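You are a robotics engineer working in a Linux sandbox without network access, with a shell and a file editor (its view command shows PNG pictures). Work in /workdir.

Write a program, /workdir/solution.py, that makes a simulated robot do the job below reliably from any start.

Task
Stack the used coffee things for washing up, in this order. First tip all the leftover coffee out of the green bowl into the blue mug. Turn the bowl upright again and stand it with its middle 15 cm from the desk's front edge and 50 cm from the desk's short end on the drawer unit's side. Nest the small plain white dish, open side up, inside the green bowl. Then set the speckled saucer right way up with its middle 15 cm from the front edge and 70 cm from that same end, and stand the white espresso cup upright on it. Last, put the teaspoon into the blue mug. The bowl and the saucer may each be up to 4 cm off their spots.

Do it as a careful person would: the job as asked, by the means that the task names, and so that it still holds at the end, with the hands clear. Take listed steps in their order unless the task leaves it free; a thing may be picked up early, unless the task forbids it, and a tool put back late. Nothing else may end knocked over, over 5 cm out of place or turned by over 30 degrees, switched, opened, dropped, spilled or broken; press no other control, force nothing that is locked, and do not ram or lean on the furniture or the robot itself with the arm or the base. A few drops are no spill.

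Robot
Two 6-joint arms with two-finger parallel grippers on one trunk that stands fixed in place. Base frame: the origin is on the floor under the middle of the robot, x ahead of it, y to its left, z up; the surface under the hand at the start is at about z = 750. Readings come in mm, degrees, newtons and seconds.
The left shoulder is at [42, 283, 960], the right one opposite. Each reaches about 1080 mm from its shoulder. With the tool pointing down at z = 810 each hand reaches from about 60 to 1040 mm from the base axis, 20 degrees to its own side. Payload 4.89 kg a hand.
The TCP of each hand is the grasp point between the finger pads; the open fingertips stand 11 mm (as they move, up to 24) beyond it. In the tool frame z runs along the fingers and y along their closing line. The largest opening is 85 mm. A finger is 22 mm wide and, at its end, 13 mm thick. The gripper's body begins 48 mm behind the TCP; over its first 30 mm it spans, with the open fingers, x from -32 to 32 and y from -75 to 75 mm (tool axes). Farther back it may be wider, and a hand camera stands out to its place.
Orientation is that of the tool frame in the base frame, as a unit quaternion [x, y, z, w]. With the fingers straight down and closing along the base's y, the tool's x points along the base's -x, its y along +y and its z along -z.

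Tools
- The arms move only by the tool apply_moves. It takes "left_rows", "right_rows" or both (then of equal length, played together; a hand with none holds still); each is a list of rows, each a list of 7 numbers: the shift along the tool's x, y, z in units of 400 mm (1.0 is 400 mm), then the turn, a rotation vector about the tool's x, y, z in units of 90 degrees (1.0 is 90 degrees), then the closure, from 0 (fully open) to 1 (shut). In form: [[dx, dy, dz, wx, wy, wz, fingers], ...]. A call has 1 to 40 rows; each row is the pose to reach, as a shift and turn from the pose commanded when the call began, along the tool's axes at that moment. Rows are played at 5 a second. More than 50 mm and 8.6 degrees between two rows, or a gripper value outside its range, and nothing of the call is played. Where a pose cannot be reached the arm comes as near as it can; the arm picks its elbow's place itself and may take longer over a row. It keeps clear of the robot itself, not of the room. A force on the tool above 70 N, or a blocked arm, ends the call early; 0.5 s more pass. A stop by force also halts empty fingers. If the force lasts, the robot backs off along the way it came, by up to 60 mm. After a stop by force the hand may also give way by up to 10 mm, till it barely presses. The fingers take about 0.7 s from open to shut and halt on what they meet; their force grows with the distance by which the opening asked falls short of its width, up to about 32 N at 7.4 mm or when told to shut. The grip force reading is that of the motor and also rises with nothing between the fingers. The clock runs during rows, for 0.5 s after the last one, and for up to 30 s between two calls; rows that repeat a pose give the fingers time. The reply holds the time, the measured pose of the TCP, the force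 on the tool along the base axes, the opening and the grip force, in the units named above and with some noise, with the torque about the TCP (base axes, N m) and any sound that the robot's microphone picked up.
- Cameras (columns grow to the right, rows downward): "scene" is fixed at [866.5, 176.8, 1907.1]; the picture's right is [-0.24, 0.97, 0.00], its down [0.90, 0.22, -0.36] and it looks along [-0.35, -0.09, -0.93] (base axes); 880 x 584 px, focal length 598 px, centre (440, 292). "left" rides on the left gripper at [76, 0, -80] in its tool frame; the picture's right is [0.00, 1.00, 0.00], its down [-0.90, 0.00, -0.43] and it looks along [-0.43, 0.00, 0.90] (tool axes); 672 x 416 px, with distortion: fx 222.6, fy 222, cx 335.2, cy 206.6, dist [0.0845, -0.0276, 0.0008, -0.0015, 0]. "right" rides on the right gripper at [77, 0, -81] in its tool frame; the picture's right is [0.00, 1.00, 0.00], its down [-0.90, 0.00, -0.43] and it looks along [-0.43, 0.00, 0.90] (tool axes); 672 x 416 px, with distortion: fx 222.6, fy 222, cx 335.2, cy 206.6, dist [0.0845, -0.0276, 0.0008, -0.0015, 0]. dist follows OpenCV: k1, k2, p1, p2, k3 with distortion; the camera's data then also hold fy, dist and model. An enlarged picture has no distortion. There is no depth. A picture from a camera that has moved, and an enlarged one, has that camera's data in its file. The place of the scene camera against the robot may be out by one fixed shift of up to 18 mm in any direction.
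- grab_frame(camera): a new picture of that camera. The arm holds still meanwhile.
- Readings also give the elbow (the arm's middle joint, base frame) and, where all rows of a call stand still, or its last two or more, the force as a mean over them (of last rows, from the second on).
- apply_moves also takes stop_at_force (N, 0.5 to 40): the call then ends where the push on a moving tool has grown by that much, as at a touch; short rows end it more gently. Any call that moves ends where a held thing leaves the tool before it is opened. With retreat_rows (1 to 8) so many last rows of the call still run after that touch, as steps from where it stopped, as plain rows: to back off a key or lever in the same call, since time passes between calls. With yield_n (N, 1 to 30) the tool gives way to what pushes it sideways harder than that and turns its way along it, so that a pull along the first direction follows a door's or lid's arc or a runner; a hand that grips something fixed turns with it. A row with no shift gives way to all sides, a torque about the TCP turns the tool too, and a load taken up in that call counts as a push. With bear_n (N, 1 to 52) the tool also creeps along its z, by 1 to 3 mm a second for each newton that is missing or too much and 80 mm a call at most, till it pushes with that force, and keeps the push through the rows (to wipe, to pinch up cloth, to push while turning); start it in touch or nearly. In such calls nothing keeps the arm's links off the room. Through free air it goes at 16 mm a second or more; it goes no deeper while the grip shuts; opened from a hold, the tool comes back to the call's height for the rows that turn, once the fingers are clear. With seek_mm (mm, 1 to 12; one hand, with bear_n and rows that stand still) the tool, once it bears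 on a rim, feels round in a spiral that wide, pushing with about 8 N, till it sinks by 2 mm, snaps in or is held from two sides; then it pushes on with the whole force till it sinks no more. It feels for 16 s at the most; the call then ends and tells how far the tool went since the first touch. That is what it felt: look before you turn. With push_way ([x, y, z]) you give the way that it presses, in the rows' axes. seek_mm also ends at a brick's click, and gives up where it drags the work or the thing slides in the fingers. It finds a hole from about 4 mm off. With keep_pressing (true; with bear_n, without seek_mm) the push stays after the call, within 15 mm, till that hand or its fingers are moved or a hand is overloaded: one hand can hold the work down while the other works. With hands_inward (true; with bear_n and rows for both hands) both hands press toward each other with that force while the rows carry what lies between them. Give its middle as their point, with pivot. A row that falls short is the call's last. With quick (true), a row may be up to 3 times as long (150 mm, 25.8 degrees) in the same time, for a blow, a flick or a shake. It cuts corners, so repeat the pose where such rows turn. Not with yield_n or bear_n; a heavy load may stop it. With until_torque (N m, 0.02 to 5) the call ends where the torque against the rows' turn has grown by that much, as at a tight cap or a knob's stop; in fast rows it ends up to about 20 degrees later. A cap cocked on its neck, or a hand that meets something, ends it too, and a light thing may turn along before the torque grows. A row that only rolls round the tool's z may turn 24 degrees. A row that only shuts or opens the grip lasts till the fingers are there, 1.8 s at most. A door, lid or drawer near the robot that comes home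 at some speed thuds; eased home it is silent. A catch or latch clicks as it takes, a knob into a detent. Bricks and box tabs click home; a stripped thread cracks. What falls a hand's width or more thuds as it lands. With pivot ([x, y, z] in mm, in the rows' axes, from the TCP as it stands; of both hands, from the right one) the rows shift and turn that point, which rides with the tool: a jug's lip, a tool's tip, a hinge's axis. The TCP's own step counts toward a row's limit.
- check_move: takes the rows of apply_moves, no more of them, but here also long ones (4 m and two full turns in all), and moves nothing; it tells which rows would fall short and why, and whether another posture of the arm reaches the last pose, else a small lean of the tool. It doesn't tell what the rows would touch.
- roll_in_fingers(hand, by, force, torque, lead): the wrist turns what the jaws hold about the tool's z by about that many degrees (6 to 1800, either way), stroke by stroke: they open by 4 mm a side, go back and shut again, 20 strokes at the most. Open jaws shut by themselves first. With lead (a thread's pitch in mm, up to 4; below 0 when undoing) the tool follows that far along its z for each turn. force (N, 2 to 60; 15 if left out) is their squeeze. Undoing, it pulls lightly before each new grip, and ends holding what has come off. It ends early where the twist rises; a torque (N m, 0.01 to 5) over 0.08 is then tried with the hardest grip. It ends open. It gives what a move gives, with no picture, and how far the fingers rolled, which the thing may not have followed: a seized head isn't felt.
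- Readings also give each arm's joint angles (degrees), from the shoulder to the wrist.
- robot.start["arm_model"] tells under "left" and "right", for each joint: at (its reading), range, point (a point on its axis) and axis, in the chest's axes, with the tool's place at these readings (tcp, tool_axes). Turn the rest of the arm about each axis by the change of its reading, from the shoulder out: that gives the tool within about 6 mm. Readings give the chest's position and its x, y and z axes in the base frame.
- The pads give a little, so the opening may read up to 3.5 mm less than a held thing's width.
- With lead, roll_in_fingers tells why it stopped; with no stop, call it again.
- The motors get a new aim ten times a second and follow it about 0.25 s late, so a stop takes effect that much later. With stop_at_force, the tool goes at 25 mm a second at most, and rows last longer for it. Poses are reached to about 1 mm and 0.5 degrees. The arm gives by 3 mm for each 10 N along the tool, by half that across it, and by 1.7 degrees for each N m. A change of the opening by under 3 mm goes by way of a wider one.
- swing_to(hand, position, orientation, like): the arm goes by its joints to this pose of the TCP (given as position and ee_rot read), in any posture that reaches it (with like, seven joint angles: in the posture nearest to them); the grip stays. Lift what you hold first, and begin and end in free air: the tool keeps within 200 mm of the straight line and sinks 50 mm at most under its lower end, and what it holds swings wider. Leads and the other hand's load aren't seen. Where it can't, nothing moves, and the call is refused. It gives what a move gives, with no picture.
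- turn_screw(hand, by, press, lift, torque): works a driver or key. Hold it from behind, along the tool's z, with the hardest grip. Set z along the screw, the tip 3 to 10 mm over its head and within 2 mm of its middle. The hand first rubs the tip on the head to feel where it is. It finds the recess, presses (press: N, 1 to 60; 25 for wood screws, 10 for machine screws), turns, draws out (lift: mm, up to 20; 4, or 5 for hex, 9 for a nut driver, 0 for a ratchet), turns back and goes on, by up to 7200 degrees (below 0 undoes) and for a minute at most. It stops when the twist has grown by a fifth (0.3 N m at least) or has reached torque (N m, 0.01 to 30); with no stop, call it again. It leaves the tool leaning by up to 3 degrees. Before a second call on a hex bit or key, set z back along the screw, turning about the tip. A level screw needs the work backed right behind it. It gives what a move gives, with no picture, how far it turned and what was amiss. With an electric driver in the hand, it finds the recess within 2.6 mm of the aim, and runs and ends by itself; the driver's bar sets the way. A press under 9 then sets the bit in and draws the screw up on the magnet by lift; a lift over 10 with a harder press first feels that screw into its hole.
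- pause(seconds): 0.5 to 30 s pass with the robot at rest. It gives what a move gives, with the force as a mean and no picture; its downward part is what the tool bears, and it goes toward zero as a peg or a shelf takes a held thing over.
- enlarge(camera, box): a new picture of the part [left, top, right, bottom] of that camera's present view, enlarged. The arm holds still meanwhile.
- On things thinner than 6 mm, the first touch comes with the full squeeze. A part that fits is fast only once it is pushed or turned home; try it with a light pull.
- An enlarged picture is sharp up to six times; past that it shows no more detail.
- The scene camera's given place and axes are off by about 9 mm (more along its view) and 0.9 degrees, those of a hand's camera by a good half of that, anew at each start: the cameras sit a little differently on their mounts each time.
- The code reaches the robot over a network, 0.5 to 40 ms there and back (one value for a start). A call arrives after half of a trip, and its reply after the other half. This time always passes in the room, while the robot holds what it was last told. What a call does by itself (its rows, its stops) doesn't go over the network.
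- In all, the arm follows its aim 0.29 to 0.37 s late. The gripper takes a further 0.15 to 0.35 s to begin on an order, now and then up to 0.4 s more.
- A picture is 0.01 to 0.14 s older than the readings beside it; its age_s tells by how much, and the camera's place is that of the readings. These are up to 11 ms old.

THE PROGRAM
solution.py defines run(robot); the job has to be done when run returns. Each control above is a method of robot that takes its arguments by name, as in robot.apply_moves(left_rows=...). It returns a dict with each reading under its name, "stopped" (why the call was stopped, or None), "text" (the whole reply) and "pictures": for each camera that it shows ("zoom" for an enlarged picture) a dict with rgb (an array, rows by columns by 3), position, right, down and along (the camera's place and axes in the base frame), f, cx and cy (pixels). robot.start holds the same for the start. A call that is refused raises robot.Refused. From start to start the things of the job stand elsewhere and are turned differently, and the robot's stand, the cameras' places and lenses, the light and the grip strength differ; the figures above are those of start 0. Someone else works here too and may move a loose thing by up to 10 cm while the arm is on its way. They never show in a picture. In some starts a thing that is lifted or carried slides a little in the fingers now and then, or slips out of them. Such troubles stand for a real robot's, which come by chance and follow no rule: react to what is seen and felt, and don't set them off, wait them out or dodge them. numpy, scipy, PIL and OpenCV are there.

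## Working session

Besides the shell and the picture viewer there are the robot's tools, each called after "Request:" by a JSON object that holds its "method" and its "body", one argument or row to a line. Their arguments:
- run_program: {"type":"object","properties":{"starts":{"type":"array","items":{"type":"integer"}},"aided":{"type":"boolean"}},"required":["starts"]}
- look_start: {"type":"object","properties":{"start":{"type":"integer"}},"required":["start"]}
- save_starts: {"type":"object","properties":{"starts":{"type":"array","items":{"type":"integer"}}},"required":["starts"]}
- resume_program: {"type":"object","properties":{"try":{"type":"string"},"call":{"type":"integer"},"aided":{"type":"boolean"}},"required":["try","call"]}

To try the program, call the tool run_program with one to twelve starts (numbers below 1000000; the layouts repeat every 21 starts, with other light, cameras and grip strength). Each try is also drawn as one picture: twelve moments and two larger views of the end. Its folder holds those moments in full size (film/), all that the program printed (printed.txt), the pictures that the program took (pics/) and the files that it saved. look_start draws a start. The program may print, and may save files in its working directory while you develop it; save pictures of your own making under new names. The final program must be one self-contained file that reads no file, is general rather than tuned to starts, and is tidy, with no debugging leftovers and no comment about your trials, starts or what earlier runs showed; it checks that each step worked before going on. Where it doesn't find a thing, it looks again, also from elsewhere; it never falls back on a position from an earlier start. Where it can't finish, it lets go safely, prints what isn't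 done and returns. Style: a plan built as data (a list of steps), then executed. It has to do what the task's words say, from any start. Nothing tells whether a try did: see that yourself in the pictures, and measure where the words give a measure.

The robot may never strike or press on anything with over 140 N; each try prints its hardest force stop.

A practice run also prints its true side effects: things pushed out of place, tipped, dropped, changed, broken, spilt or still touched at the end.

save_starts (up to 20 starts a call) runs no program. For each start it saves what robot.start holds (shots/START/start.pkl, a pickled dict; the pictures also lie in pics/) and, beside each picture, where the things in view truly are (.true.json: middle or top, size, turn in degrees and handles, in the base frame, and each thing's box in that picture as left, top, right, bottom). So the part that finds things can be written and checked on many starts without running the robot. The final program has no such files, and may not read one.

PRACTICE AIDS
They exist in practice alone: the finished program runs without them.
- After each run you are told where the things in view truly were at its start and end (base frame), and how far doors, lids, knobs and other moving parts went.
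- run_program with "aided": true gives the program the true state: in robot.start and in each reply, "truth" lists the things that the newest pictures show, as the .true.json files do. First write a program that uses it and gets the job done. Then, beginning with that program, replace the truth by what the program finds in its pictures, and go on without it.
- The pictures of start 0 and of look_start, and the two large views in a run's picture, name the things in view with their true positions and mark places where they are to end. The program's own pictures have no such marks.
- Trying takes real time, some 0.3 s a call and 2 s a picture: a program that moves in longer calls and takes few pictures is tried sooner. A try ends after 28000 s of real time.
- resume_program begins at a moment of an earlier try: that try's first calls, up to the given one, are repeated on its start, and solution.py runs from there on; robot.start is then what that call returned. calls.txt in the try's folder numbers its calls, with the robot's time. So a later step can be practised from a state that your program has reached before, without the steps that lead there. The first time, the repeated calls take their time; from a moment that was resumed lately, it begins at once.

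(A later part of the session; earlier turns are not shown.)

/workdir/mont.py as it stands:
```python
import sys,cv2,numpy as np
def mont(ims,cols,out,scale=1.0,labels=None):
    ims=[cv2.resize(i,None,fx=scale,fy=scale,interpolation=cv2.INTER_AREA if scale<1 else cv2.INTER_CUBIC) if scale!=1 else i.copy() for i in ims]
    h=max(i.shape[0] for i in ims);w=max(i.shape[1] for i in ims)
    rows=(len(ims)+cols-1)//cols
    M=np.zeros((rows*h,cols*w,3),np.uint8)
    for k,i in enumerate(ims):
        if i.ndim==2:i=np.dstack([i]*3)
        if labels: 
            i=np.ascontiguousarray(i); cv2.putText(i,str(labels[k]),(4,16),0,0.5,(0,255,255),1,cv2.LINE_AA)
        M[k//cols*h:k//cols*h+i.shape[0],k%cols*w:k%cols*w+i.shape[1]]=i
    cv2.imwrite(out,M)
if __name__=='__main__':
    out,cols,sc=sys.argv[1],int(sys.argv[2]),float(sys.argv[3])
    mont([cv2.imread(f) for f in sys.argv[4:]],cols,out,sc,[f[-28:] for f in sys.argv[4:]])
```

Request:
{"method": "run_program", "body": {
  "starts": [430,431,432,433,434,435,436,437,438,439,440]
}}

```text
start 430: the program ran to its end; ended at 277 s after 127 calls; force stops 0; side effects: none; picture: runs/042_start430/film.png
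truly, at the start (base frame, mm): slop bowl middle [670.0, 105.0, 779.0], turned -90.0 degrees; mug middle [453.0, -155.0, 797.0], turned -69.0 degrees; side desk top top [550.0, 150.0, 750.0], turned -90.0 degrees; sugar dish middle [885.0, 260.0, 765.0], turned -90.0 degrees; saucer middle [795.0, -25.0, 758.0], turned -90.0 degrees; espresso cup middle [910.0, -100.0, 778.0], turned -130.0 degrees; teaspoon middle [889.0, 87.0, 757.0], turned -14.0 degrees; tuner power button middle [647.0, -202.0, 770.0], slid to -0.0 (shut 0.0, open 2.0); cleaning cloth middle [728.0, 293.0, 751.0]; chromatic tuner middle [665.0, -170.0, 758.0], turned -96.0 degrees; pencil middle [730.0, 450.0, 754.0], turned 7.0 degrees
truly, at the end (base frame, mm): slop bowl middle [499.0, 206.0, 779.0], turned -113.0 degrees; mug middle [453.0, -155.0, 797.0], turned -69.0 degrees; side desk top top [550.0, 150.0, 750.0], turned -90.0 degrees; sugar dish middle [503.0, 204.0, 769.0], turned -62.0 degrees; saucer middle [494.0, 5.0, 758.0], turned -179.0 degrees; espresso cup middle [509.0, 2.0, 783.0], turned -16.0 degrees; teaspoon middle [439.0, -125.0, 818.0], turned -61.0 degrees; a tuning key middle [469.0, -599.0, 773.0], turned to -0.0 degrees (shut 0.0, open 540.0); e tuning key middle [458.0, -651.0, 773.0], turned to -0.0 degrees (shut 0.0, open 540.0); d tuning key middle [556.0, -588.0, 773.0], turned to 0.0 degrees (shut 0.0, open 540.0); g tuning key middle [569.0, -643.0, 773.0], turned to 0.0 degrees (shut 0.0, open 540.0)
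truly, parts that move: tuner power button slides from 0 (shut) to 2 (open) mm: -0 at the start, -0 to -0 on the way, -0 at the end; a tuning key turns from 0 (shut) to 540 (open) degrees: -0 at the start, -0 to -0 on the way, -0 at the end; e tuning key turns from 0 (shut) to 540 (open) degrees: -0 at the start, -0 to -0 on the way, -0 at the end; d tuning key turns from 0 (shut) to 540 (open) degrees: 0 at the start, 0 to 0 on the way, 0 at the end; g tuning key turns from 0 (shut) to 540 (open) degrees: 0 at the start, 0 to 0 on the way, 0 at the end; bass c piano key slides from 0 (shut) to 6 (open) mm: -0 at the start, -0 to -0 on the way, -0 at the end; desk lamp switch slides from 0 (shut) to 2 (open) mm: -0 at the start, -0 to -0 on the way, -0 at the end
done: tip the coffee out of the green bowl into the blue mug
done: stand the green bowl 15 cm from the front edge and 50 cm from the end
done: stand the white dish in the green bowl
done: stand the saucer 15 cm from the front edge and 70 cm from the end
done: stand the espresso cup in the saucer
done: put the teaspoon into the blue mug
done: look over the stacks once more

start 431: the program ran to its end; ended at 292 s after 135 calls; force stops 0; side effects: none; picture: runs/042_start431/film.png
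truly, at the start (base frame, mm): slop bowl middle [690.0, -12.0, 779.0], turned -98.0 degrees; mug middle [725.0, -410.0, 797.0], turned 178.0 degrees; side desk top top [600.0, 50.0, 750.0], turned -90.0 degrees; sugar dish middle [935.0, 161.0, 765.0], turned -90.0 degrees; saucer middle [845.0, -125.0, 758.0], turned -90.0 degrees; espresso cup middle [960.0, -200.0, 778.0], turned -130.0 degrees; teaspoon middle [907.0, 12.0, 757.0], turned 26.0 degrees
truly, at the end (base frame, mm): slop bowl middle [549.0, 99.0, 779.0], turned 128.0 degrees; mug middle [725.0, -410.0, 797.0], turned 178.0 degrees; side desk top top [600.0, 50.0, 750.0], turned -90.0 degrees; sugar dish middle [548.0, 94.0, 769.0], turned -62.0 degrees; saucer middle [550.0, -99.0, 758.0], turned -62.0 degrees; espresso cup middle [554.0, -111.0, 783.0], turned -76.0 degrees; teaspoon middle [749.0, -396.0, 818.0], turned -102.0 degrees; a tuning key middle [519.0, -699.0, 773.0], turned to -0.0 degrees (shut 0.0, open 540.0); e tuning key middle [508.0, -751.0, 773.0], turned to -0.0 degrees (shut 0.0, open 540.0)
truly, parts that move: tuner power button slides from 0 (shut) to 2 (open) mm: -0 at the start, -0 to -0 on the way, -0 at the end; a tuning key turns from 0 (shut) to 540 (open) degrees: -0 at the start, -0 to -0 on the way, -0 at the end; e tuning key turns from 0 (shut) to 540 (open) degrees: -0 at the start, -0 to -0 on the way, -0 at the end; bass c piano key slides from 0 (shut) to 6 (open) mm: -0 at the start, -0 to -0 on the way, -0 at the end; bass c sharp piano key slides from 0 (shut) to 6 (open) mm: -0 at the start, -0 to -0 on the way, -0 at the end; bass d piano key slides from 0 (shut) to 6 (open) mm: -0 at the start, -0 to -0 on the way, -0 at the end; bass e piano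 key slides from 0 (shut) to 6 (open) mm: -0 at the start, -0 to -0 on the way, -0 at the end; bass d sharp piano key slides from 0 (shut) to 6 (open) mm: -0 at the start, -0 to -0 on the way, -0 at the end
done: tip the coffee out of the green bowl into the blue mug
done: stand the green bowl 15 cm from the front edge and 50 cm from the end
done: stand the white dish in the green bowl
stand the saucer 15 cm from the front edge and 70 cm from the end: the saucer is not where it was
done: stand the saucer 15 cm from the front edge and 70 cm from the end
done: stand the espresso cup in the saucer
done: put the teaspoon into the blue mug
done: look over the stacks once more

start 432: the program ran to its end; ended at 358 s after 175 calls; force stops 0; side effects: none; picture: runs/042_start432/film.png
truly, at the start (base frame, mm): slop bowl middle [653.0, 30.0, 779.0], turned 179.0 degrees; mug middle [420.0, -272.0, 797.0], turned 165.0 degrees; side desk top top [550.0, 100.0, 750.0], turned -90.0 degrees; sugar dish middle [885.0, 210.0, 765.0], turned -90.0 degrees; saucer middle [795.0, -75.0, 758.0], turned -90.0 degrees; espresso cup middle [910.0, -150.0, 778.0], turned -130.0 degrees; teaspoon middle [883.0, 83.0, 757.0], turned -24.0 degrees; tuner power button middle [647.0, -252.0, 770.0], slid to -0.0 (shut 0.0, open 2.0); chromatic tuner middle [665.0, -220.0, 758.0], turned -96.0 degrees
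truly, at the end (base frame, mm): slop bowl middle [497.0, 152.0, 779.0], turned 116.0 degrees; mug middle [420.0, -272.0, 797.0], turned 165.0 degrees; side desk top top [550.0, 100.0, 750.0], turned -90.0 degrees; sugar dish middle [496.0, 147.0, 769.0], turned -60.0 degrees; saucer middle [496.0, -51.0, 758.0], turned -163.0 degrees; espresso cup middle [497.0, -62.0, 783.0], turned -75.0 degrees; teaspoon middle [422.0, -289.0, 819.0], turned 30.0 degrees; a tuning key middle [469.0, -649.0, 773.0], turned to -0.0 degrees (shut 0.0, open 540.0); e tuning key middle [458.0, -701.0, 773.0], turned to -0.0 degrees (shut 0.0, open 540.0); d tuning key middle [556.0, -638.0, 773.0], turned to 0.0 degrees (shut 0.0, open 540.0); g tuning key middle [569.0, -693.0, 773.0], turned to 0.0 degrees (shut 0.0, open 540.0)
truly, parts that move: tuner power button slides from 0 (shut) to 2 (open) mm: -0 at the start, -0 to -0 on the way, -0 at the end; d tuning key turns from 0 (shut) to 540 (open) degrees: 0 at the start, 0 to 0 on the way, 0 at the end; bass c piano key slides from 0 (shut) to 6 (open) mm: -0 at the start, -0 to -0 on the way, -0 at the end; bass d piano key slides from 0 (shut) to 6 (open) mm: -0 at the start, -0 to -0 on the way, -0 at the end; top drawer unit drawer slides from 0 (shut) to 455 (open) mm: 0 at the start, 0 to 0 on the way, 0 at the end; desk lamp switch slides from 0 (shut) to 2 (open) mm: -0 at the start, -0 to -0 on the way, -0 at the end; a tuning key turns from 0 (shut) to 540 (open) degrees: -0 at the start, -0 to -0 on the way, -0 at the end; e tuning key turns from 0 (shut) to 540 (open) degrees: -0 at the start, -0 to -0 on the way, -0 at the end
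tip the coffee out of the green bowl into the blue mug: the blue mug is not where it was
tip the coffee out of the green bowl into the blue mug: the blue mug is not where it was
tip the coffee out of the green bowl into the blue mug: the blue mug is not where it was
tip the coffee out of the green bowl into the blue mug: the blue mug is not where it was
tip the coffee out of the green bowl into the blue mug: the blue mug is not where it was
tip the coffee out of the green bowl into the blue mug: the blue mug is not where it was
done: tip the coffee out of the green bowl into the blue mug
done: stand the green bowl 15 cm from the front edge and 50 cm from the end
done: stand the white dish in the green bowl
done: stand the saucer 15 cm from the front edge and 70 cm from the end
done: stand the espresso cup in the saucer
done: put the teaspoon into the blue mug
done: look over the stacks once more

start 433: the program ran to its end; ended at 266 s after 124 calls; force stops 0; side effects: none; picture: runs/042_start433/film.png
truly, at the start (base frame, mm): slop bowl middle [598.0, 2.0, 779.0], turned 1.0 degrees; mug middle [499.0, -280.0, 797.0], turned -94.0 degrees; side desk top top [500.0, 50.0, 750.0], turned -90.0 degrees; sugar dish middle [835.0, 160.0, 765.0], turned -90.0 degrees; saucer middle [745.0, -125.0, 758.0], turned -90.0 degrees; espresso cup middle [860.0, -200.0, 778.0], turned -130.0 degrees; teaspoon middle [826.0, 12.0, 757.0], turned 157.0 degrees; tuner power button middle [597.0, -302.0, 770.0], slid to -0.0 (shut 0.0, open 2.0); chromatic tuner middle [615.0, -270.0, 758.0], turned -96.0 degrees; cleaning cloth middle [678.0, 193.0, 751.0]; pick middle [601.0, -165.0, 751.0], turned 112.0 degrees; pick middle [696.0, -254.0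, 750.0], turned 147.0 degrees; pick middle [635.0, -142.0, 751.0], turned 9.0 degrees; pick middle [709.0, -296.0, 750.0], turned -36.0 degrees; pencil middle [680.0, 350.0, 754.0], turned 7.0 degrees
truly, at the end (base frame, mm): slop bowl middle [452.0, 104.0, 779.0], turned 10.0 degrees; mug middle [499.0, -280.0, 797.0], turned -94.0 degrees; side desk top top [500.0, 50.0, 750.0], turned -90.0 degrees; sugar dish middle [454.0, 101.0, 769.0], turned -29.0 degrees; saucer middle [452.0, -100.0, 758.0], turned -90.0 degrees; espresso cup middle [463.0, -100.0, 783.0], turned 0.0 degrees; teaspoon middle [497.0, -279.0, 818.0], turned 75.0 degrees; a tuning key middle [419.0, -699.0, 773.0], turned to -0.0 degrees (shut 0.0, open 540.0); e tuning key middle [408.0, -751.0, 773.0], turned to -0.0 degrees (shut 0.0, open 540.0); d tuning key middle [506.0, -688.0, 773.0], turned to 0.0 degrees (shut 0.0, open 540.0); g tuning key middle [519.0, -743.0, 773.0], turned to 0.0 degrees (shut 0.0, open 540.0); pencil middle [680.0, 350.0, 754.0], turned 7.0 degrees
truly, parts that move: tuner power button slides from 0 (shut) to 2 (open) mm: -0 at the start, -0 to -0 on the way, -0 at the end; a tuning key turns from 0 (shut) to 540 (open) degrees: -0 at the start, -0 to -0 on the way, -0 at the end; e tuning key turns from 0 (shut) to 540 (open) degrees: -0 at the start, -0 to -0 on the way, -0 at the end; d tuning key turns from 0 (shut) to 540 (open) degrees: 0 at the start, 0 to 0 on the way, 0 at the end; g tuning key turns from 0 (shut) to 540 (open) degrees: 0 at the start, 0 to 0 on the way, 0 at the end; bass c piano key slides from 0 (shut) to 6 (open) mm: -0 at the start, -0 to -0 on the way, -0 at the end; bass d piano key slides from 0 (shut) to 6 (open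) mm: -0 at the start, -0 to -0 on the way, -0 at the end; bass c sharp piano key slides from 0 (shut) to 6 (open) mm: -0 at the start, -0 to -0 on the way, -0 at the end
done: tip the coffee out of the green bowl into the blue mug
done: stand the green bowl 15 cm from the front edge and 50 cm from the end
done: stand the white dish in the green bowl
done: stand the saucer 15 cm from the front edge and 70 cm from the end
done: stand the espresso cup in the saucer
done: put the teaspoon into the blue mug
done: look over the stacks once more

start 434: the program ran to its end; ended at 281 s after 127 calls; force stops 0; side effects: none; picture: runs/042_start434/film.png
truly, at the start (base frame, mm): slop bowl middle [670.0, 105.0, 779.0], turned -90.0 degrees; mug middle [405.0, -208.0, 797.0], turned -9.0 degrees; side desk top top [550.0, 150.0, 750.0], turned -90.0 degrees; sugar dish middle [885.0, 260.0, 765.0], turned -90.0 degrees; saucer middle [795.0, -25.0, 758.0], turned -90.0 degrees; espresso cup middle [910.0, -100.0, 778.0], turned -130.0 degrees; teaspoon middle [887.0, 85.0, 757.0], turned -177.0 degrees; tuner power button middle [647.0, -202.0, 770.0], slid to -0.0 (shut 0.0, open 2.0); chromatic tuner middle [665.0, -170.0, 758.0], turned -96.0 degrees
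truly, at the end (base frame, mm): slop bowl middle [498.0, 202.0, 779.0], turned -135.0 degrees; mug middle [405.0, -208.0, 797.0], turned -9.0 degrees; side desk top top [550.0, 150.0, 750.0], turned -90.0 degrees; sugar dish middle [498.0, 200.0, 769.0], turned -60.0 degrees; saucer middle [497.0, -2.0, 758.0], turned -165.0 degrees; espresso cup middle [498.0, -14.0, 783.0], turned -75.0 degrees; teaspoon middle [372.0, -213.0, 818.0], turned 28.0 degrees; a tuning key middle [469.0, -599.0, 773.0], turned to -0.0 degrees (shut 0.0, open 540.0); e tuning key middle [458.0, -651.0, 773.0], turned to -0.0 degrees (shut 0.0, open 540.0); d tuning key middle [556.0, -588.0, 773.0], turned to 0.0 degrees (shut 0.0, open 540.0); g tuning key middle [569.0, -643.0, 773.0], turned to 0.0 degrees (shut 0.0, open 540.0)
truly, parts that move: tuner power button slides from 0 (shut) to 2 (open) mm: -0 at the start, -0 to -0 on the way, -0 at the end; a tuning key turns from 0 (shut) to 540 (open) degrees: -0 at the start, -0 to -0 on the way, -0 at the end; d tuning key turns from 0 (shut) to 540 (open) degrees: 0 at the start, 0 to 0 on the way, 0 at the end; top drawer unit drawer slides from 0 (shut) to 455 (open) mm: 0 at the start, 0 to 0 on the way, 0 at the end; desk lamp switch slides from 0 (shut) to 2 (open) mm: -0 at the start, -0 to -0 on the way, -0 at the end; e tuning key turns from 0 (shut) to 540 (open) degrees: -0 at the start, -0 to -0 on the way, -0 at the end; g tuning key turns from 0 (shut) to 540 (open) degrees: 0 at the start, 0 to 0 on the way, 0 at the end
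done: tip the coffee out of the green bowl into the blue mug
done: stand the green bowl 15 cm from the front edge and 50 cm from the end
done: stand the white dish in the green bowl
done: stand the saucer 15 cm from the front edge and 70 cm from the end
done: stand the espresso cup in the saucer
done: put the teaspoon into the blue mug
done: look over the stacks once more

start 435: the program ran to its end; ended at 349 s after 170 calls; force stops 0; side effects: none; picture: runs/042_start435/film.png
truly, at the start (base frame, mm): slop bowl middle [620.0, 55.0, 779.0], turned -90.0 degrees; mug middle [425.0, -248.0, 797.0], turned -137.0 degrees; side desk top top [500.0, 100.0, 750.0], turned -90.0 degrees; sugar dish middle [835.0, 210.0, 765.0], turned -90.0 degrees; saucer middle [745.0, -75.0, 758.0], turned -90.0 degrees; espresso cup middle [860.0, -150.0, 778.0], turned -130.0 degrees; teaspoon middle [835.0, 115.0, 757.0], turned 4.0 degrees; cleaning cloth middle [678.0, 243.0, 751.0]; tuner power button middle [597.0, -252.0, 770.0], slid to -0.0 (shut 0.0, open 2.0)
truly, at the end (base frame, mm): slop bowl middle [448.0, 153.0, 779.0], turned -151.0 degrees; mug middle [425.0, -248.0, 797.0], turned -137.0 degrees; side desk top top [500.0, 100.0, 750.0], turned -90.0 degrees; sugar dish middle [448.0, 154.0, 769.0], turned -14.0 degrees; saucer middle [447.0, -47.0, 758.0], turned -163.0 degrees; espresso cup middle [453.0, -55.0, 783.0], turned -60.0 degrees; teaspoon middle [424.0, -248.0, 819.0], turned 30.0 degrees; a tuning key middle [419.0, -649.0, 773.0], turned to -0.0 degrees (shut 0.0, open 540.0); e tuning key middle [408.0, -701.0, 773.0], turned to -0.0 degrees (shut 0.0, open 540.0); d tuning key middle [506.0, -638.0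, 773.0], turned to 0.0 degrees (shut 0.0, open 540.0); g tuning key middle [519.0, -693.0, 773.0], turned to 0.0 degrees (shut 0.0, open 540.0)
truly, parts that move: tuner power button slides from 0 (shut) to 2 (open) mm: -0 at the start, -0 to -0 on the way, -0 at the end; a tuning key turns from 0 (shut) to 540 (open) degrees: -0 at the start, -0 to -0 on the way, -0 at the end; e tuning key turns from 0 (shut) to 540 (open) degrees: -0 at the start, -0 to -0 on the way, -0 at the end; d tuning key turns from 0 (shut) to 540 (open) degrees: 0 at the start, 0 to 0 on the way, 0 at the end; g tuning key turns from 0 (shut) to 540 (open) degrees: 0 at the start, 0 to 0 on the way, 0 at the end; bass c piano key slides from 0 (shut) to 6 (open) mm: -0 at the start, -0 to -0 on the way, -0 at the end; bass d piano key slides from 0 (shut) to 6 (open) mm: -0 at the start, -0 to -0 on the way, -0 at the end; bass c sharp piano key slides from 0 (shut) to 6 (open) mm: -0 at the start, -0 to -0 on the way, -0 at the end
done: tip the coffee out of the green bowl into the blue mug
done: stand the green bowl 15 cm from the front edge and 50 cm from the end
stand the white dish in the green bowl: the green bowl is not where it was
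stand the white dish in the green bowl: the green bowl is not where it was
done: stand the green bowl 15 cm from the front edge and 50 cm from the end
done: stand the white dish in the green bowl
done: stand the saucer 15 cm from the front edge and 70 cm from the end
done: stand the espresso cup in the saucer
done: put the teaspoon into the blue mug
done: look over the stacks once more

start 436: the program ran to its end; ended at 265 s after 124 calls; force stops 0; side effects: none; picture: runs/042_start436/film.png
truly, at the start (base frame, mm): slop bowl middle [595.0, -36.0, 779.0], turned -165.0 degrees; mug middle [372.0, -373.0, 797.0], turned 67.0 degrees; side desk top top [500.0, 50.0, 750.0], turned -90.0 degrees; sugar dish middle [835.0, 161.0, 765.0], turned -90.0 degrees; saucer middle [745.0, -125.0, 758.0], turned -90.0 degrees; espresso cup middle [860.0, -200.0, 778.0], turned -130.0 degrees; teaspoon middle [844.0, 1.0, 757.0], turned -179.0 degrees; tuner power button middle [598.0, -302.0, 770.0], slid to -0.0 (shut 0.0, open 2.0); chromatic tuner middle [615.0, -270.0, 758.0], turned -96.0 degrees; coffee machine power button middle [909.0, -592.0, 994.0], slid to -0.0 (shut 0.0, open 2.0); bass c piano key middle [741.0, -529.0, 777.0], slid to -0.0 (shut 0.0, open 6.0); bass d piano key middle [741.0, -549.0, 777.0], slid to -0.0 (shut 0.0, open 6.0); bass c sharp piano key middle [761.0, -538.0, 781.0], slid to -0.0 (shut 0.0, open 6.0); bass e piano key middle [741.0, -569.0, 777.0], slid to -0.0 (shut 0.0, open 6.0)
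truly, at the end (base frame, mm): slop bowl middle [447.0, 101.0, 779.0], turned 118.0 degrees; mug middle [372.0, -373.0, 797.0], turned 67.0 degrees; side desk top top [500.0, 50.0, 750.0], turned -90.0 degrees; sugar dish middle [447.0, 99.0, 769.0], turned -29.0 degrees; saucer middle [445.0, -98.0, 758.0], turned -93.0 degrees; espresso cup middle [454.0, -106.0, 783.0], turned -60.0 degrees; teaspoon middle [366.0, -407.0, 818.0], turned 89.0 degrees; a tuning key middle [419.0, -699.0, 773.0], turned to -0.0 degrees (shut 0.0, open 540.0); e tuning key middle [408.0, -751.0, 773.0], turned to -0.0 degrees (shut 0.0, open 540.0); d tuning key middle [506.0, -688.0, 773.0], turned to 0.0 degrees (shut 0.0, open 540.0); g tuning key middle [519.0, -743.0, 773.0], turned to 0.0 degrees (shut 0.0, open 540.0); pencil middle [680.0, 350.0, 754.0], turned 7.0 degrees
truly, parts that move: tuner power button slides from 0 (shut) to 2 (open) mm: -0 at the start, -0 to -0 on the way, -0 at the end; coffee machine power button slides from 0 (shut) to 2 (open) mm: -0 at the start, -0 to -0 on the way, -0 at the end; bass c piano key slides from 0 (shut) to 6 (open) mm: -0 at the start, -0 to -0 on the way, -0 at the end; bass d piano key slides from 0 (shut) to 6 (open) mm: -0 at the start, -0 to -0 on the way, -0 at the end; bass c sharp piano key slides from 0 (shut) to 6 (open) mm: -0 at the start, -0 to -0 on the way, -0 at the end; bass e piano key slides from 0 (shut) to 6 (open) mm: -0 at the start, -0 to -0 on the way, -0 at the end; a tuning key turns from 0 (shut) to 540 (open) degrees: -0 at the start, -0 to -0 on the way, -0 at the end; e tuning key turns from 0 (shut) to 540 (open) degrees: -0 at the start, -0 to -0 on the way, -0 at the end
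done: tip the coffee out of the green bowl into the blue mug
done: stand the green bowl 15 cm from the front edge and 50 cm from the end
done: stand the white dish in the green bowl
done: stand the saucer 15 cm from the front edge and 70 cm from the end
done: stand the espresso cup in the saucer
done: put the teaspoon into the blue mug
done: look over the stacks once more

start 437: the program ran to its end; ended at 311 s after 142 calls; force stops 0; side effects: none; picture: runs/042_start437/film.png
truly, at the start (base frame, mm): slop bowl middle [670.0, 5.0, 779.0], turned -90.0 degrees; mug middle [405.0, -294.0, 797.0], turned 29.0 degrees; side desk top top [550.0, 50.0, 750.0], turned -90.0 degrees; sugar dish middle [998.0, 37.0, 765.0], turned -22.0 degrees; saucer middle [795.0, -125.0, 758.0], turned -90.0 degrees; espresso cup middle [944.0, -214.0, 778.0], turned -78.0 degrees; teaspoon middle [800.0, -10.0, 757.0], turned -28.0 degrees; tuner power button middle [647.0, -302.0, 770.0], slid to -0.0 (shut 0.0, open 2.0); chromatic tuner middle [665.0, -270.0, 758.0], turned -96.0 degrees; pick middle [651.0, -165.0, 751.0], turned 112.0 degrees
truly, at the end (base frame, mm): slop bowl middle [499.0, 99.0, 779.0], turned -156.0 degrees; mug middle [405.0, -294.0, 797.0], turned 29.0 degrees; side desk top top [550.0, 50.0, 750.0], turned -90.0 degrees; sugar dish middle [499.0, 97.0, 769.0], turned 38.0 degrees; saucer middle [501.0, -102.0, 758.0], turned -91.0 degrees; espresso cup middle [496.0, -112.0, 783.0], turned -124.0 degrees; teaspoon middle [378.0, -292.0, 818.0], turned -63.0 degrees; a tuning key middle [469.0, -699.0, 773.0], turned to -0.0 degrees (shut 0.0, open 540.0); e tuning key middle [458.0, -751.0, 773.0], turned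 to -0.0 degrees (shut 0.0, open 540.0); d tuning key middle [556.0, -688.0, 773.0], turned to 0.0 degrees (shut 0.0, open 540.0)
truly, parts that move: tuner power button slides from 0 (shut) to 2 (open) mm: -0 at the start, -0 to -0 on the way, -0 at the end; a tuning key turns from 0 (shut) to 540 (open) degrees: -0 at the start, -0 to -0 on the way, -0 at the end; e tuning key turns from 0 (shut) to 540 (open) degrees: -0 at the start, -0 to -0 on the way, -0 at the end; d tuning key turns from 0 (shut) to 540 (open) degrees: 0 at the start, 0 to 0 on the way, 0 at the end; top drawer unit drawer slides from 0 (shut) to 455 (open) mm: 0 at the start, 0 to 0 on the way, 0 at the end; bass c piano key slides from 0 (shut) to 6 (open) mm: -0 at the start, -0 to -0 on the way, -0 at the end; bass c sharp piano key slides from 0 (shut) to 6 (open) mm: -0 at the start, -0 to -0 on the way, -0 at the end
done: tip the coffee out of the green bowl into the blue mug
done: stand the green bowl 15 cm from the front edge and 50 cm from the end
done: stand the white dish in the green bowl
done: stand the saucer 15 cm from the front edge and 70 cm from the end
done: stand the espresso cup in the saucer
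put the teaspoon into the blue mug: stopped in row 14 (right hand): the held thing left the tool; the commanded pose is now the measured one
done: put the teaspoon into the blue mug
done: look over the stacks once more

start 438: the program ran to its end; ended at 298 s after 135 calls; force stops 0; side effects: none; picture: runs/042_start438/film.png
truly, at the start (base frame, mm): slop bowl middle [588.0, 36.0, 779.0], turned -169.0 degrees; mug middle [490.0, -331.0, 797.0], turned 143.0 degrees; side desk top top [500.0, 100.0, 750.0], turned -90.0 degrees; sugar dish middle [1028.0, 89.0, 765.0], turned 104.0 degrees; saucer middle [745.0, -75.0, 758.0], turned -90.0 degrees; espresso cup middle [860.0, -150.0, 778.0], turned -130.0 degrees; teaspoon middle [750.0, 40.0, 757.0], turned -28.0 degrees; tuner power button middle [597.0, -252.0, 770.0], slid to -0.0 (shut 0.0, open 2.0); chromatic tuner middle [615.0, -220.0, 758.0], turned -96.0 degrees; pick middle [696.0, -204.0, 750.0], turned 147.0 degrees; pick middle [709.0, -246.0, 750.0], turned -36.0 degrees; pick middle [601.0, -115.0, 751.0], turned 112.0 degrees; cleaning cloth middle [678.0, 243.0, 751.0]
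truly, at the end (base frame, mm): slop bowl middle [452.0, 150.0, 779.0], turned 123.0 degrees; mug middle [490.0, -331.0, 797.0], turned 143.0 degrees; side desk top top [500.0, 100.0, 750.0], turned -90.0 degrees; sugar dish middle [451.0, 147.0, 769.0], turned 161.0 degrees; saucer middle [450.0, -50.0, 758.0], turned -93.0 degrees; espresso cup middle [454.0, -60.0, 783.0], turned -60.0 degrees; teaspoon middle [504.0, -322.0, 820.0], turned -89.0 degrees; a tuning key middle [419.0, -649.0, 773.0], turned to -0.0 degrees (shut 0.0, open 540.0); e tuning key middle [408.0, -701.0, 773.0], turned to -0.0 degrees (shut 0.0, open 540.0); d tuning key middle [506.0, -638.0, 773.0], turned to 0.0 degrees (shut 0.0, open 540.0); g tuning key middle [519.0, -693.0, 773.0], turned to 0.0 degrees (shut 0.0, open 540.0)
truly, parts that move: tuner power button slides from 0 (shut) to 2 (open) mm: -0 at the start, -0 to -0 on the way, -0 at the end; bass c piano key slides from 0 (shut) to 6 (open) mm: -0 at the start, -0 to -0 on the way, -0 at the end; bass d piano key slides from 0 (shut) to 6 (open) mm: -0 at the start, -0 to -0 on the way, -0 at the end; bass c sharp piano key slides from 0 (shut) to 6 (open) mm: -0 at the start, -0 to -0 on the way, -0 at the end; bass e piano key slides from 0 (shut) to 6 (open) mm: -0 at the start, -0 to -0 on the way, -0 at the end; bass f piano key slides from 0 (shut) to 6 (open) mm: -0 at the start, -0 to -0 on the way, -0 at the end; d tuning key turns from 0 (shut) to 540 (open) degrees: 0 at the start, 0 to 0 on the way, 0 at the end; a tuning key turns from 0 (shut) to 540 (open) degrees: -0 at the start, -0 to -0 on the way, -0 at the end
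done: tip the coffee out of the green bowl into the blue mug
done: stand the green bowl 15 cm from the front edge and 50 cm from the end
done: stand the white dish in the green bowl
stand the saucer 15 cm from the front edge and 70 cm from the end: the saucer is not where it was
done: stand the saucer 15 cm from the front edge and 70 cm from the end
done: stand the espresso cup in the saucer
done: put the teaspoon into the blue mug
done: look over the stacks once more

start 439: the program ran to its end; ended at 288 s after 128 calls; force stops 0; side effects: none; picture: runs/042_start439/film.png
truly, at the start (base frame, mm): slop bowl middle [689.0, -19.0, 779.0], turned -105.0 degrees; mug middle [509.0, -253.0, 797.0], turned 114.0 degrees; side desk top top [600.0, 50.0, 750.0], turned -90.0 degrees; sugar dish middle [935.0, 160.0, 765.0], turned -90.0 degrees; saucer middle [845.0, -125.0, 758.0], turned -90.0 degrees; espresso cup middle [960.0, -200.0, 778.0], turned -130.0 degrees; teaspoon middle [903.0, 23.0, 757.0], turned -133.0 degrees; chromatic tuner middle [715.0, -270.0, 758.0], turned -96.0 degrees
truly, at the end (base frame, mm): slop bowl middle [548.0, 106.0, 779.0], turned -98.0 degrees; mug middle [509.0, -253.0, 797.0], turned 115.0 degrees; side desk top top [600.0, 50.0, 750.0], turned -90.0 degrees; sugar dish middle [550.0, 103.0, 769.0], turned -59.0 degrees; saucer middle [549.0, -97.0, 758.0], turned -59.0 degrees; espresso cup middle [553.0, -106.0, 783.0], turned -59.0 degrees; teaspoon middle [507.0, -254.0, 819.0], turned -61.0 degrees; a tuning key middle [519.0, -699.0, 773.0], turned to -0.0 degrees (shut 0.0, open 540.0); e tuning key middle [508.0, -751.0, 773.0], turned to -0.0 degrees (shut 0.0, open 540.0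)
truly, parts that move: tuner power button slides from 0 (shut) to 2 (open) mm: -0 at the start, -0 to -0 on the way, -0 at the end; a tuning key turns from 0 (shut) to 540 (open) degrees: -0 at the start, -0 to -0 on the way, -0 at the end; e tuning key turns from 0 (shut) to 540 (open) degrees: -0 at the start, -0 to -0 on the way, -0 at the end; d tuning key turns from 0 (shut) to 540 (open) degrees: 0 at the start, 0 to 0 on the way, 0 at the end; g tuning key turns from 0 (shut) to 540 (open) degrees: 0 at the start, 0 to 0 on the way, 0 at the end; bass c piano key slides from 0 (shut) to 6 (open) mm: -0 at the start, -0 to -0 on the way, -0 at the end; desk lamp switch slides from 0 (shut) to 2 (open) mm: -0 at the start, -0 to -0 on the way, -0 at the end; bass d piano key slides from 0 (shut) to 6 (open) mm: -0 at the start, -0 to -0 on the way, -0 at the end
done: tip the coffee out of the green bowl into the blue mug
done: stand the green bowl 15 cm from the front edge and 50 cm from the end
done: stand the white dish in the green bowl
done: stand the saucer 15 cm from the front edge and 70 cm from the end
done: stand the espresso cup in the saucer
done: put the teaspoon into the blue mug
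done: look over the stacks once more

start 440: the program ran to its end; ended at 275 s after 126 calls; force stops 0; side effects: none; picture: runs/042_start440/film.png
truly, at the start (base frame, mm): slop bowl middle [670.0, 55.0, 779.0], turned -90.0 degrees; mug middle [529.0, -273.0, 797.0], turned -33.0 degrees; side desk top top [550.0, 100.0, 750.0], turned -90.0 degrees; sugar dish middle [885.0, 210.0, 765.0], turned -90.0 degrees; saucer middle [795.0, -75.0, 758.0], turned -90.0 degrees; espresso cup middle [910.0, -150.0, 778.0], turned -130.0 degrees; teaspoon middle [800.0, 40.0, 757.0], turned -28.0 degrees
truly, at the end (base frame, mm): slop bowl middle [501.0, 152.0, 779.0], turned -73.0 degrees; mug middle [529.0, -273.0, 797.0], turned -33.0 degrees; side desk top top [550.0, 100.0, 750.0], turned -90.0 degrees; sugar dish middle [505.0, 150.0, 769.0], turned -62.0 degrees; saucer middle [501.0, -51.0, 758.0], turned -92.0 degrees; espresso cup middle [503.0, -63.0, 783.0], turned -76.0 degrees; teaspoon middle [506.0, -252.0, 817.0], turned -62.0 degrees; a tuning key middle [469.0, -649.0, 773.0], turned to -0.0 degrees (shut 0.0, open 540.0); e tuning key middle [458.0, -701.0, 773.0], turned to -0.0 degrees (shut 0.0, open 540.0); d tuning key middle [556.0, -638.0, 773.0], turned to 0.0 degrees (shut 0.0, open 540.0); g tuning key middle [569.0, -693.0, 773.0], turned to 0.0 degrees (shut 0.0, open 540.0)
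truly, parts that move: tuner power button slides from 0 (shut) to 2 (open) mm: -0 at the start, -0 to -0 on the way, -0 at the end; a tuning key turns from 0 (shut) to 540 (open) degrees: -0 at the start, -0 to -0 on the way, -0 at the end; e tuning key turns from 0 (shut) to 540 (open) degrees: -0 at the start, -0 to -0 on the way, -0 at the end; d tuning key turns from 0 (shut) to 540 (open) degrees: 0 at the start, 0 to 0 on the way, 0 at the end; g tuning key turns from 0 (shut) to 540 (open) degrees: 0 at the start, 0 to 0 on the way, 0 at the end; bass c piano key slides from 0 (shut) to 6 (open) mm: -0 at the start, -0 to -0 on the way, -0 at the end; bass d piano key slides from 0 (shut) to 6 (open) mm: -0 at the start, -0 to -0 on the way, -0 at the end; bass e piano key slides from 0 (shut) to 6 (open) mm: -0 at the start, -0 to -0 on the way, -0 at the end
done: tip the coffee out of the green bowl into the blue mug
done: stand the green bowl 15 cm from the front edge and 50 cm from the end
done: stand the white dish in the green bowl
done: stand the saucer 15 cm from the front edge and 70 cm from the end
done: stand the espresso cup in the saucer
done: put the teaspoon into the blue mug
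done: look over the stacks once more
```

```bash
cd /workdir; ls runs/042_start432 runs/042_start432/pics | head -80; sed -n 1,75p runs/042_start432/calls.txt | cut -c1-150; cat dev/lab.py
```

```text
runs/042_start432:
calls.txt
film
film.png
pics
printed.txt
solution.py

runs/042_start432/pics:
000_left.json
000_left.png
000_right.json
000_right.png
000_scene.json
000_scene.png
002_left.json
002_left.png
006_right.json
006_right.png
008_right.json
008_right.png
011_right.json
011_right.png
016_left.json
016_left.png
019_left.json
019_left.png
021_left.json
021_left.png
026_right.json
026_right.png
028_right.json
028_right.png
033_right.json
033_right.png
037_right.json
037_right.png
041_right.json
041_right.png
043_right.json
043_right.png
047_right.json
047_right.png
051_right.json
051_right.png
053_right.json
053_right.png
057_right.json
057_right.png
061_right.json
061_right.png
063_right.json
063_right.png
067_right.json
067_right.png
071_right.json
071_right.png
073_right.json
073_right.png
077_right.json
077_right.png
080_right.json
080_right.png
083_right.json
083_right.png
086_right.json
086_right.png
090_right.json
090_right.png
092_right.json
092_right.png
096_right.json
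096_right.png
104_right.json
104_right.png
106_right.json
106_right.png
113_right.json
113_right.png
117_left.json
1 2.6 s apply_moves
2 2.6 s grab_frame
3 3.5 s apply_moves
4 5.2 s apply_moves
5 5.3 s grab_frame
6 8.7 s apply_moves
7 8.7 s grab_frame
8 12.4 s apply_moves
9 12.5 s grab_frame
10 19.4 s apply_moves
11 20.2 s apply_moves
12 21.7 s apply_moves
13 21.7 s grab_frame
14 25.1 s apply_moves
15 25.1 s grab_frame
16 28.8 s apply_moves
17 28.8 s grab_frame
18 54.8 s apply_moves
19 60.2 s apply_moves
20 60.2 s grab_frame
21 64.3 s apply_moves
22 64.3 s grab_frame
23 67.0 s apply_moves
24 68.3 s apply_moves
25 70.0 s apply_moves
26 70.0 s grab_frame
27 75.9 s apply_moves
28 78.7 s apply_moves
29 78.7 s grab_frame
30 81.7 s apply_moves
31 84.6 s apply_moves
32 84.6 s grab_frame
33 86.2 s pause
34 86.3 s grab_frame
35 89.0 s apply_moves
36 91.9 s apply_moves
37 91.9 s grab_frame
38 94.8 s apply_moves
39 97.8 s apply_moves
40 97.8 s grab_frame
41 99.5 s pause
42 99.5 s grab_frame
43 102.3 s apply_moves
44 105.1 s apply_moves
45 105.1 s grab_frame
46 108.0 s apply_moves
47 110.9 s apply_moves
48 110.9 s grab_frame
49 112.6 s pause
50 112.6 s grab_frame
51 115.7 s apply_moves
52 118.5 s apply_moves
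53 118.5 s grab_frame
54 121.5 s apply_moves
55 124.4 s apply_moves
56 124.4 s grab_frame
57 126.1 s pause
58 126.1 s grab_frame
59 129.1 s apply_moves
60 131.9 s apply_moves
61 132.0 s grab_frame
62 134.9 s apply_moves
63 137.8 s apply_moves
64 137.8 s grab_frame
65 139.5 s pause
66 139.5 s grab_frame
67 142.7 s apply_moves
68 145.5 s apply_moves
69 145.5 s grab_frame
70 148.5 s apply_moves
71 151.4 s apply_moves
72 151.5 s grab_frame
73 153.1 s pause
74 153.1 s grab_frame
75 156.2 s apply_moves
import sys,json,glob,os,re,time,pickle
sys.path[:0]=['/workdir']
import numpy as np,cv2
from mont import mont
src=''.join(open(f).read() for f in sorted(glob.glob('/workdir/parts/p[1-6]*.py')))
exec(compile(src,'parts','exec'))
def tilt_of(pose): return math.degrees(math.acos(np.clip(pose[2, 2], -1, 1)))
def picture(path):
    pic=json.load(open(path+'.json')); pic['rgb']=cv2.imread(path+'.png')[...,::-1].copy(); return pic
CAM=frame([76.5,0,-80.5],unit([-.9027,0,-.4303]),unit([-.4303,0,.9027]))
def view(path,mount=np.zeros(6),opening=85):
    p=picture(path)
    if 'scene' in path: return View(p)
    a=unit(p['along']); tool=frame(p['position'],unit(np.cross(a,p['right'])),a)@inverse(CAM)
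    v=View(p,mount,[placed(tool,h) for h in gripper_hulls(opening)]); v.tool=tool; v.path=path
    return v
def mounts(d):
    f=d+'/mounts.pkl'
    if not os.path.exists(f):
        pickle.dump({s:calibrate([view(f[:-4]) for f in sorted(glob.glob(f'{d}/pics/*_{s}.png'))[:4]]) for s in('left','right')},open(f,'wb'))
    return pickle.load(open(f,'rb'))
def survey(d):
    m=mounts(d); return [view(f[:-4],m[s]) for s in('left','right') for f in sorted(glob.glob(f'{d}/pics/*_{s}.png'))[:4]]
def grey(a,lo=0,hi=1): return np.dstack([np.uint8(np.clip((a-lo)/(hi-lo),0,1)*255)]*3)
NAMES={'slop bowl':BOWL,'mug':MUG,'sugar dish':DISH,'saucer':SAUCER,'espresso cup':CUP,'teaspoon':SPOON}
def true_pose(t):
    th=NAMES[t['name']]; p=at([*t['centre'][:2],t['foot_top_z'][0]])@turn(UP,t['yaw'])
    return p@at(-X*getattr(th,'handle',0)/2)
def truth(n):
    d={}
    for c in ['scene','left','right']:
        for t in json.load(open(f'/workdir/shots/{n%21}/pics/000_{c}.true.json'))['things']: d.setdefault(t['name'],t)
    x,y,_=d['side desk top']['top']
    return {NAMES[k]:true_pose(t) for k,t in d.items() if k in NAMES},np.array([x-200,y+550])
def draw(v,pts,im=None,col=(0,255,255)):
    im=v.rgb[...,::-1].copy() if im is None else im
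    for u in v.pixels(np.asarray(pts)).reshape(-1,2): cv2.circle(im,(int(u[0]*16),int(u[1]*16)),14,col,-1,cv2.LINE_AA,4)
    return im
BYNAME={t.name:t for t in (BOWL,MUG,DISH,SAUCER,CUP,DARK_CUP,SPOON)}
def looks(d):
    L=pickle.load(open(d+'/looks.pkl','rb')); files=[f[:-4] for f in sorted(glob.glob(d+'/pics/*.png')) if ('left' in f or 'right' in f) and '/000_' not in f]
    m={}
    for l in L: m[l['side']]=l['mount']
    for l,f in zip(L,files): l['path']=f; l['mount']=m[l['side']]
    return L
def lview(l,hide_load=False):
    h=[placed(l['tool'],h) for h in gripper_hulls(l['width'])]
    if hide_load and l['load']: h.append(placed(l['tool']@l['held'],BYNAME[l['load']].outline()))
    return View(picture(l['path']),l['mount'],h)
def ltruth(l,th):
    c=[t for t in l['truth'] or [] if NAMES.get(t['name']) is th and 'yaw' in t and 'foot_top_z' in t]
    if th is CUP and len(c)>1: c.sort(key=lambda t:-apart(t['centre'],l['where']['dark cup'][:3,3]) if 'dark cup' in l['where'] else 0)
    return c[0] if c else None
def shown(l,things=()):
    v=lview(l); im=v.rgb[...,::-1].copy(); im[v.free==0,0]=np.minimum(im[v.free==0,0],200)+40
    if l['load']: draw(v,placed(l['tool']@l['held'],BYNAME[l['load']].outline()[:16]),im,(255,255,0))
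    for th in things:
        if th.name in l['where']: draw(v,placed(l['where'][th.name],th.outline()[:16]),im)
    return im
def sheet(d,idx,things=(),cols=3,scale=0.75,out='v/a.png'):
    L=looks(d); mont([shown(L[i],things) for i in idx],cols,out,scale,[str(i) for i in idx])
```

View /workdir/runs/042_start432/film.png

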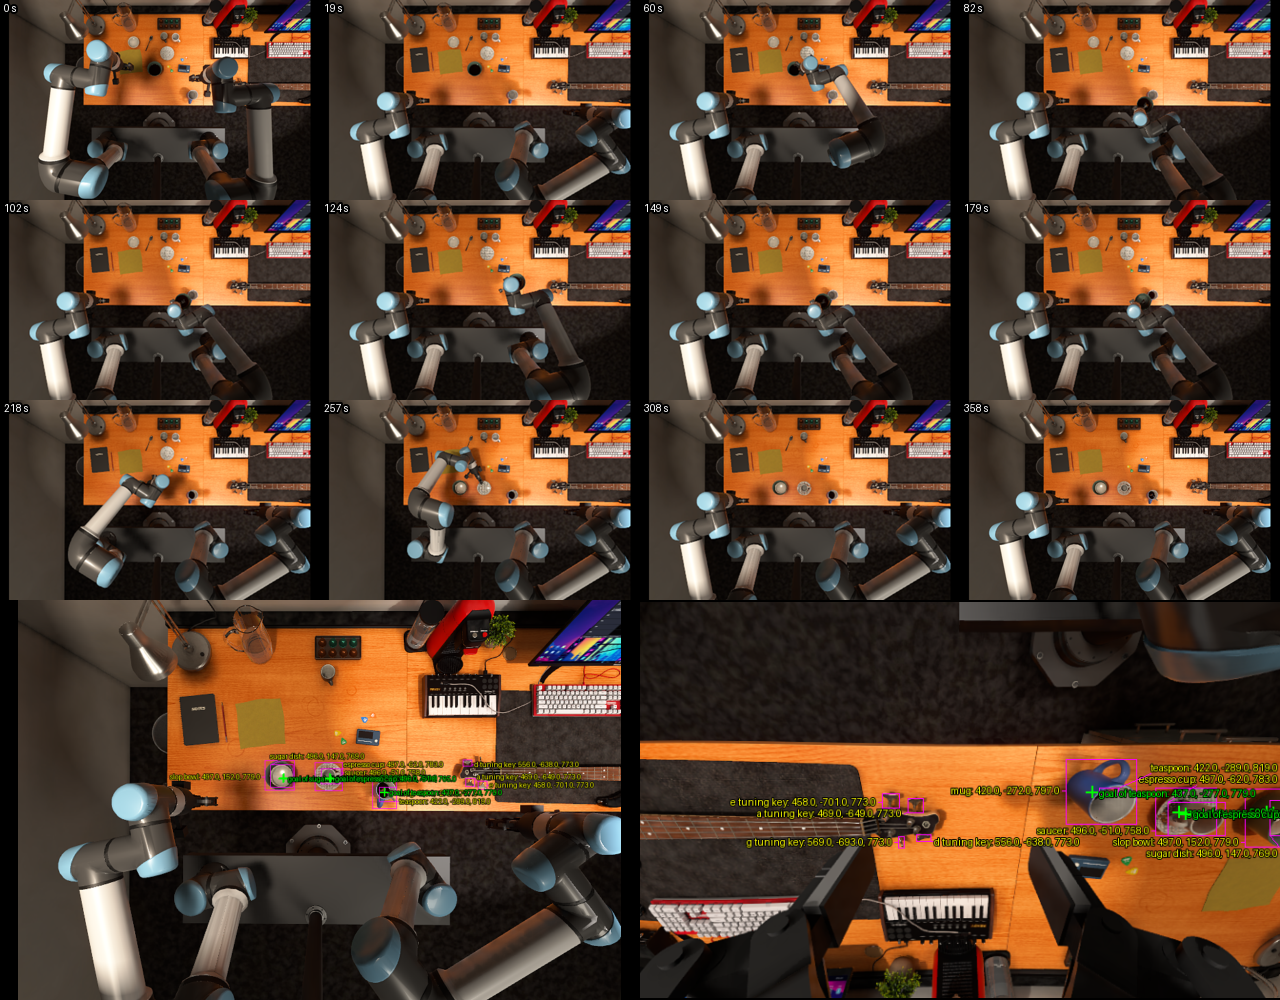

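```bash
cd /workdir; cat > dev/t50.py <<'E'
exec(open('/workdir/dev/lab.py').read())
d='runs/042_start432/pics/'
fs=[f for f in sorted(glob.glob(d+'*_right.png'))]
sel=[f for f in fs if 33<=int(f.split('/')[-1][:3])<=53][:6]
mont([cv2.imread(f) for f in sel],3,'v/a.png',0.75,[f.split('/')[-1] for f in sel])
E
python dev/t50.py
```

```text
(no output)
```

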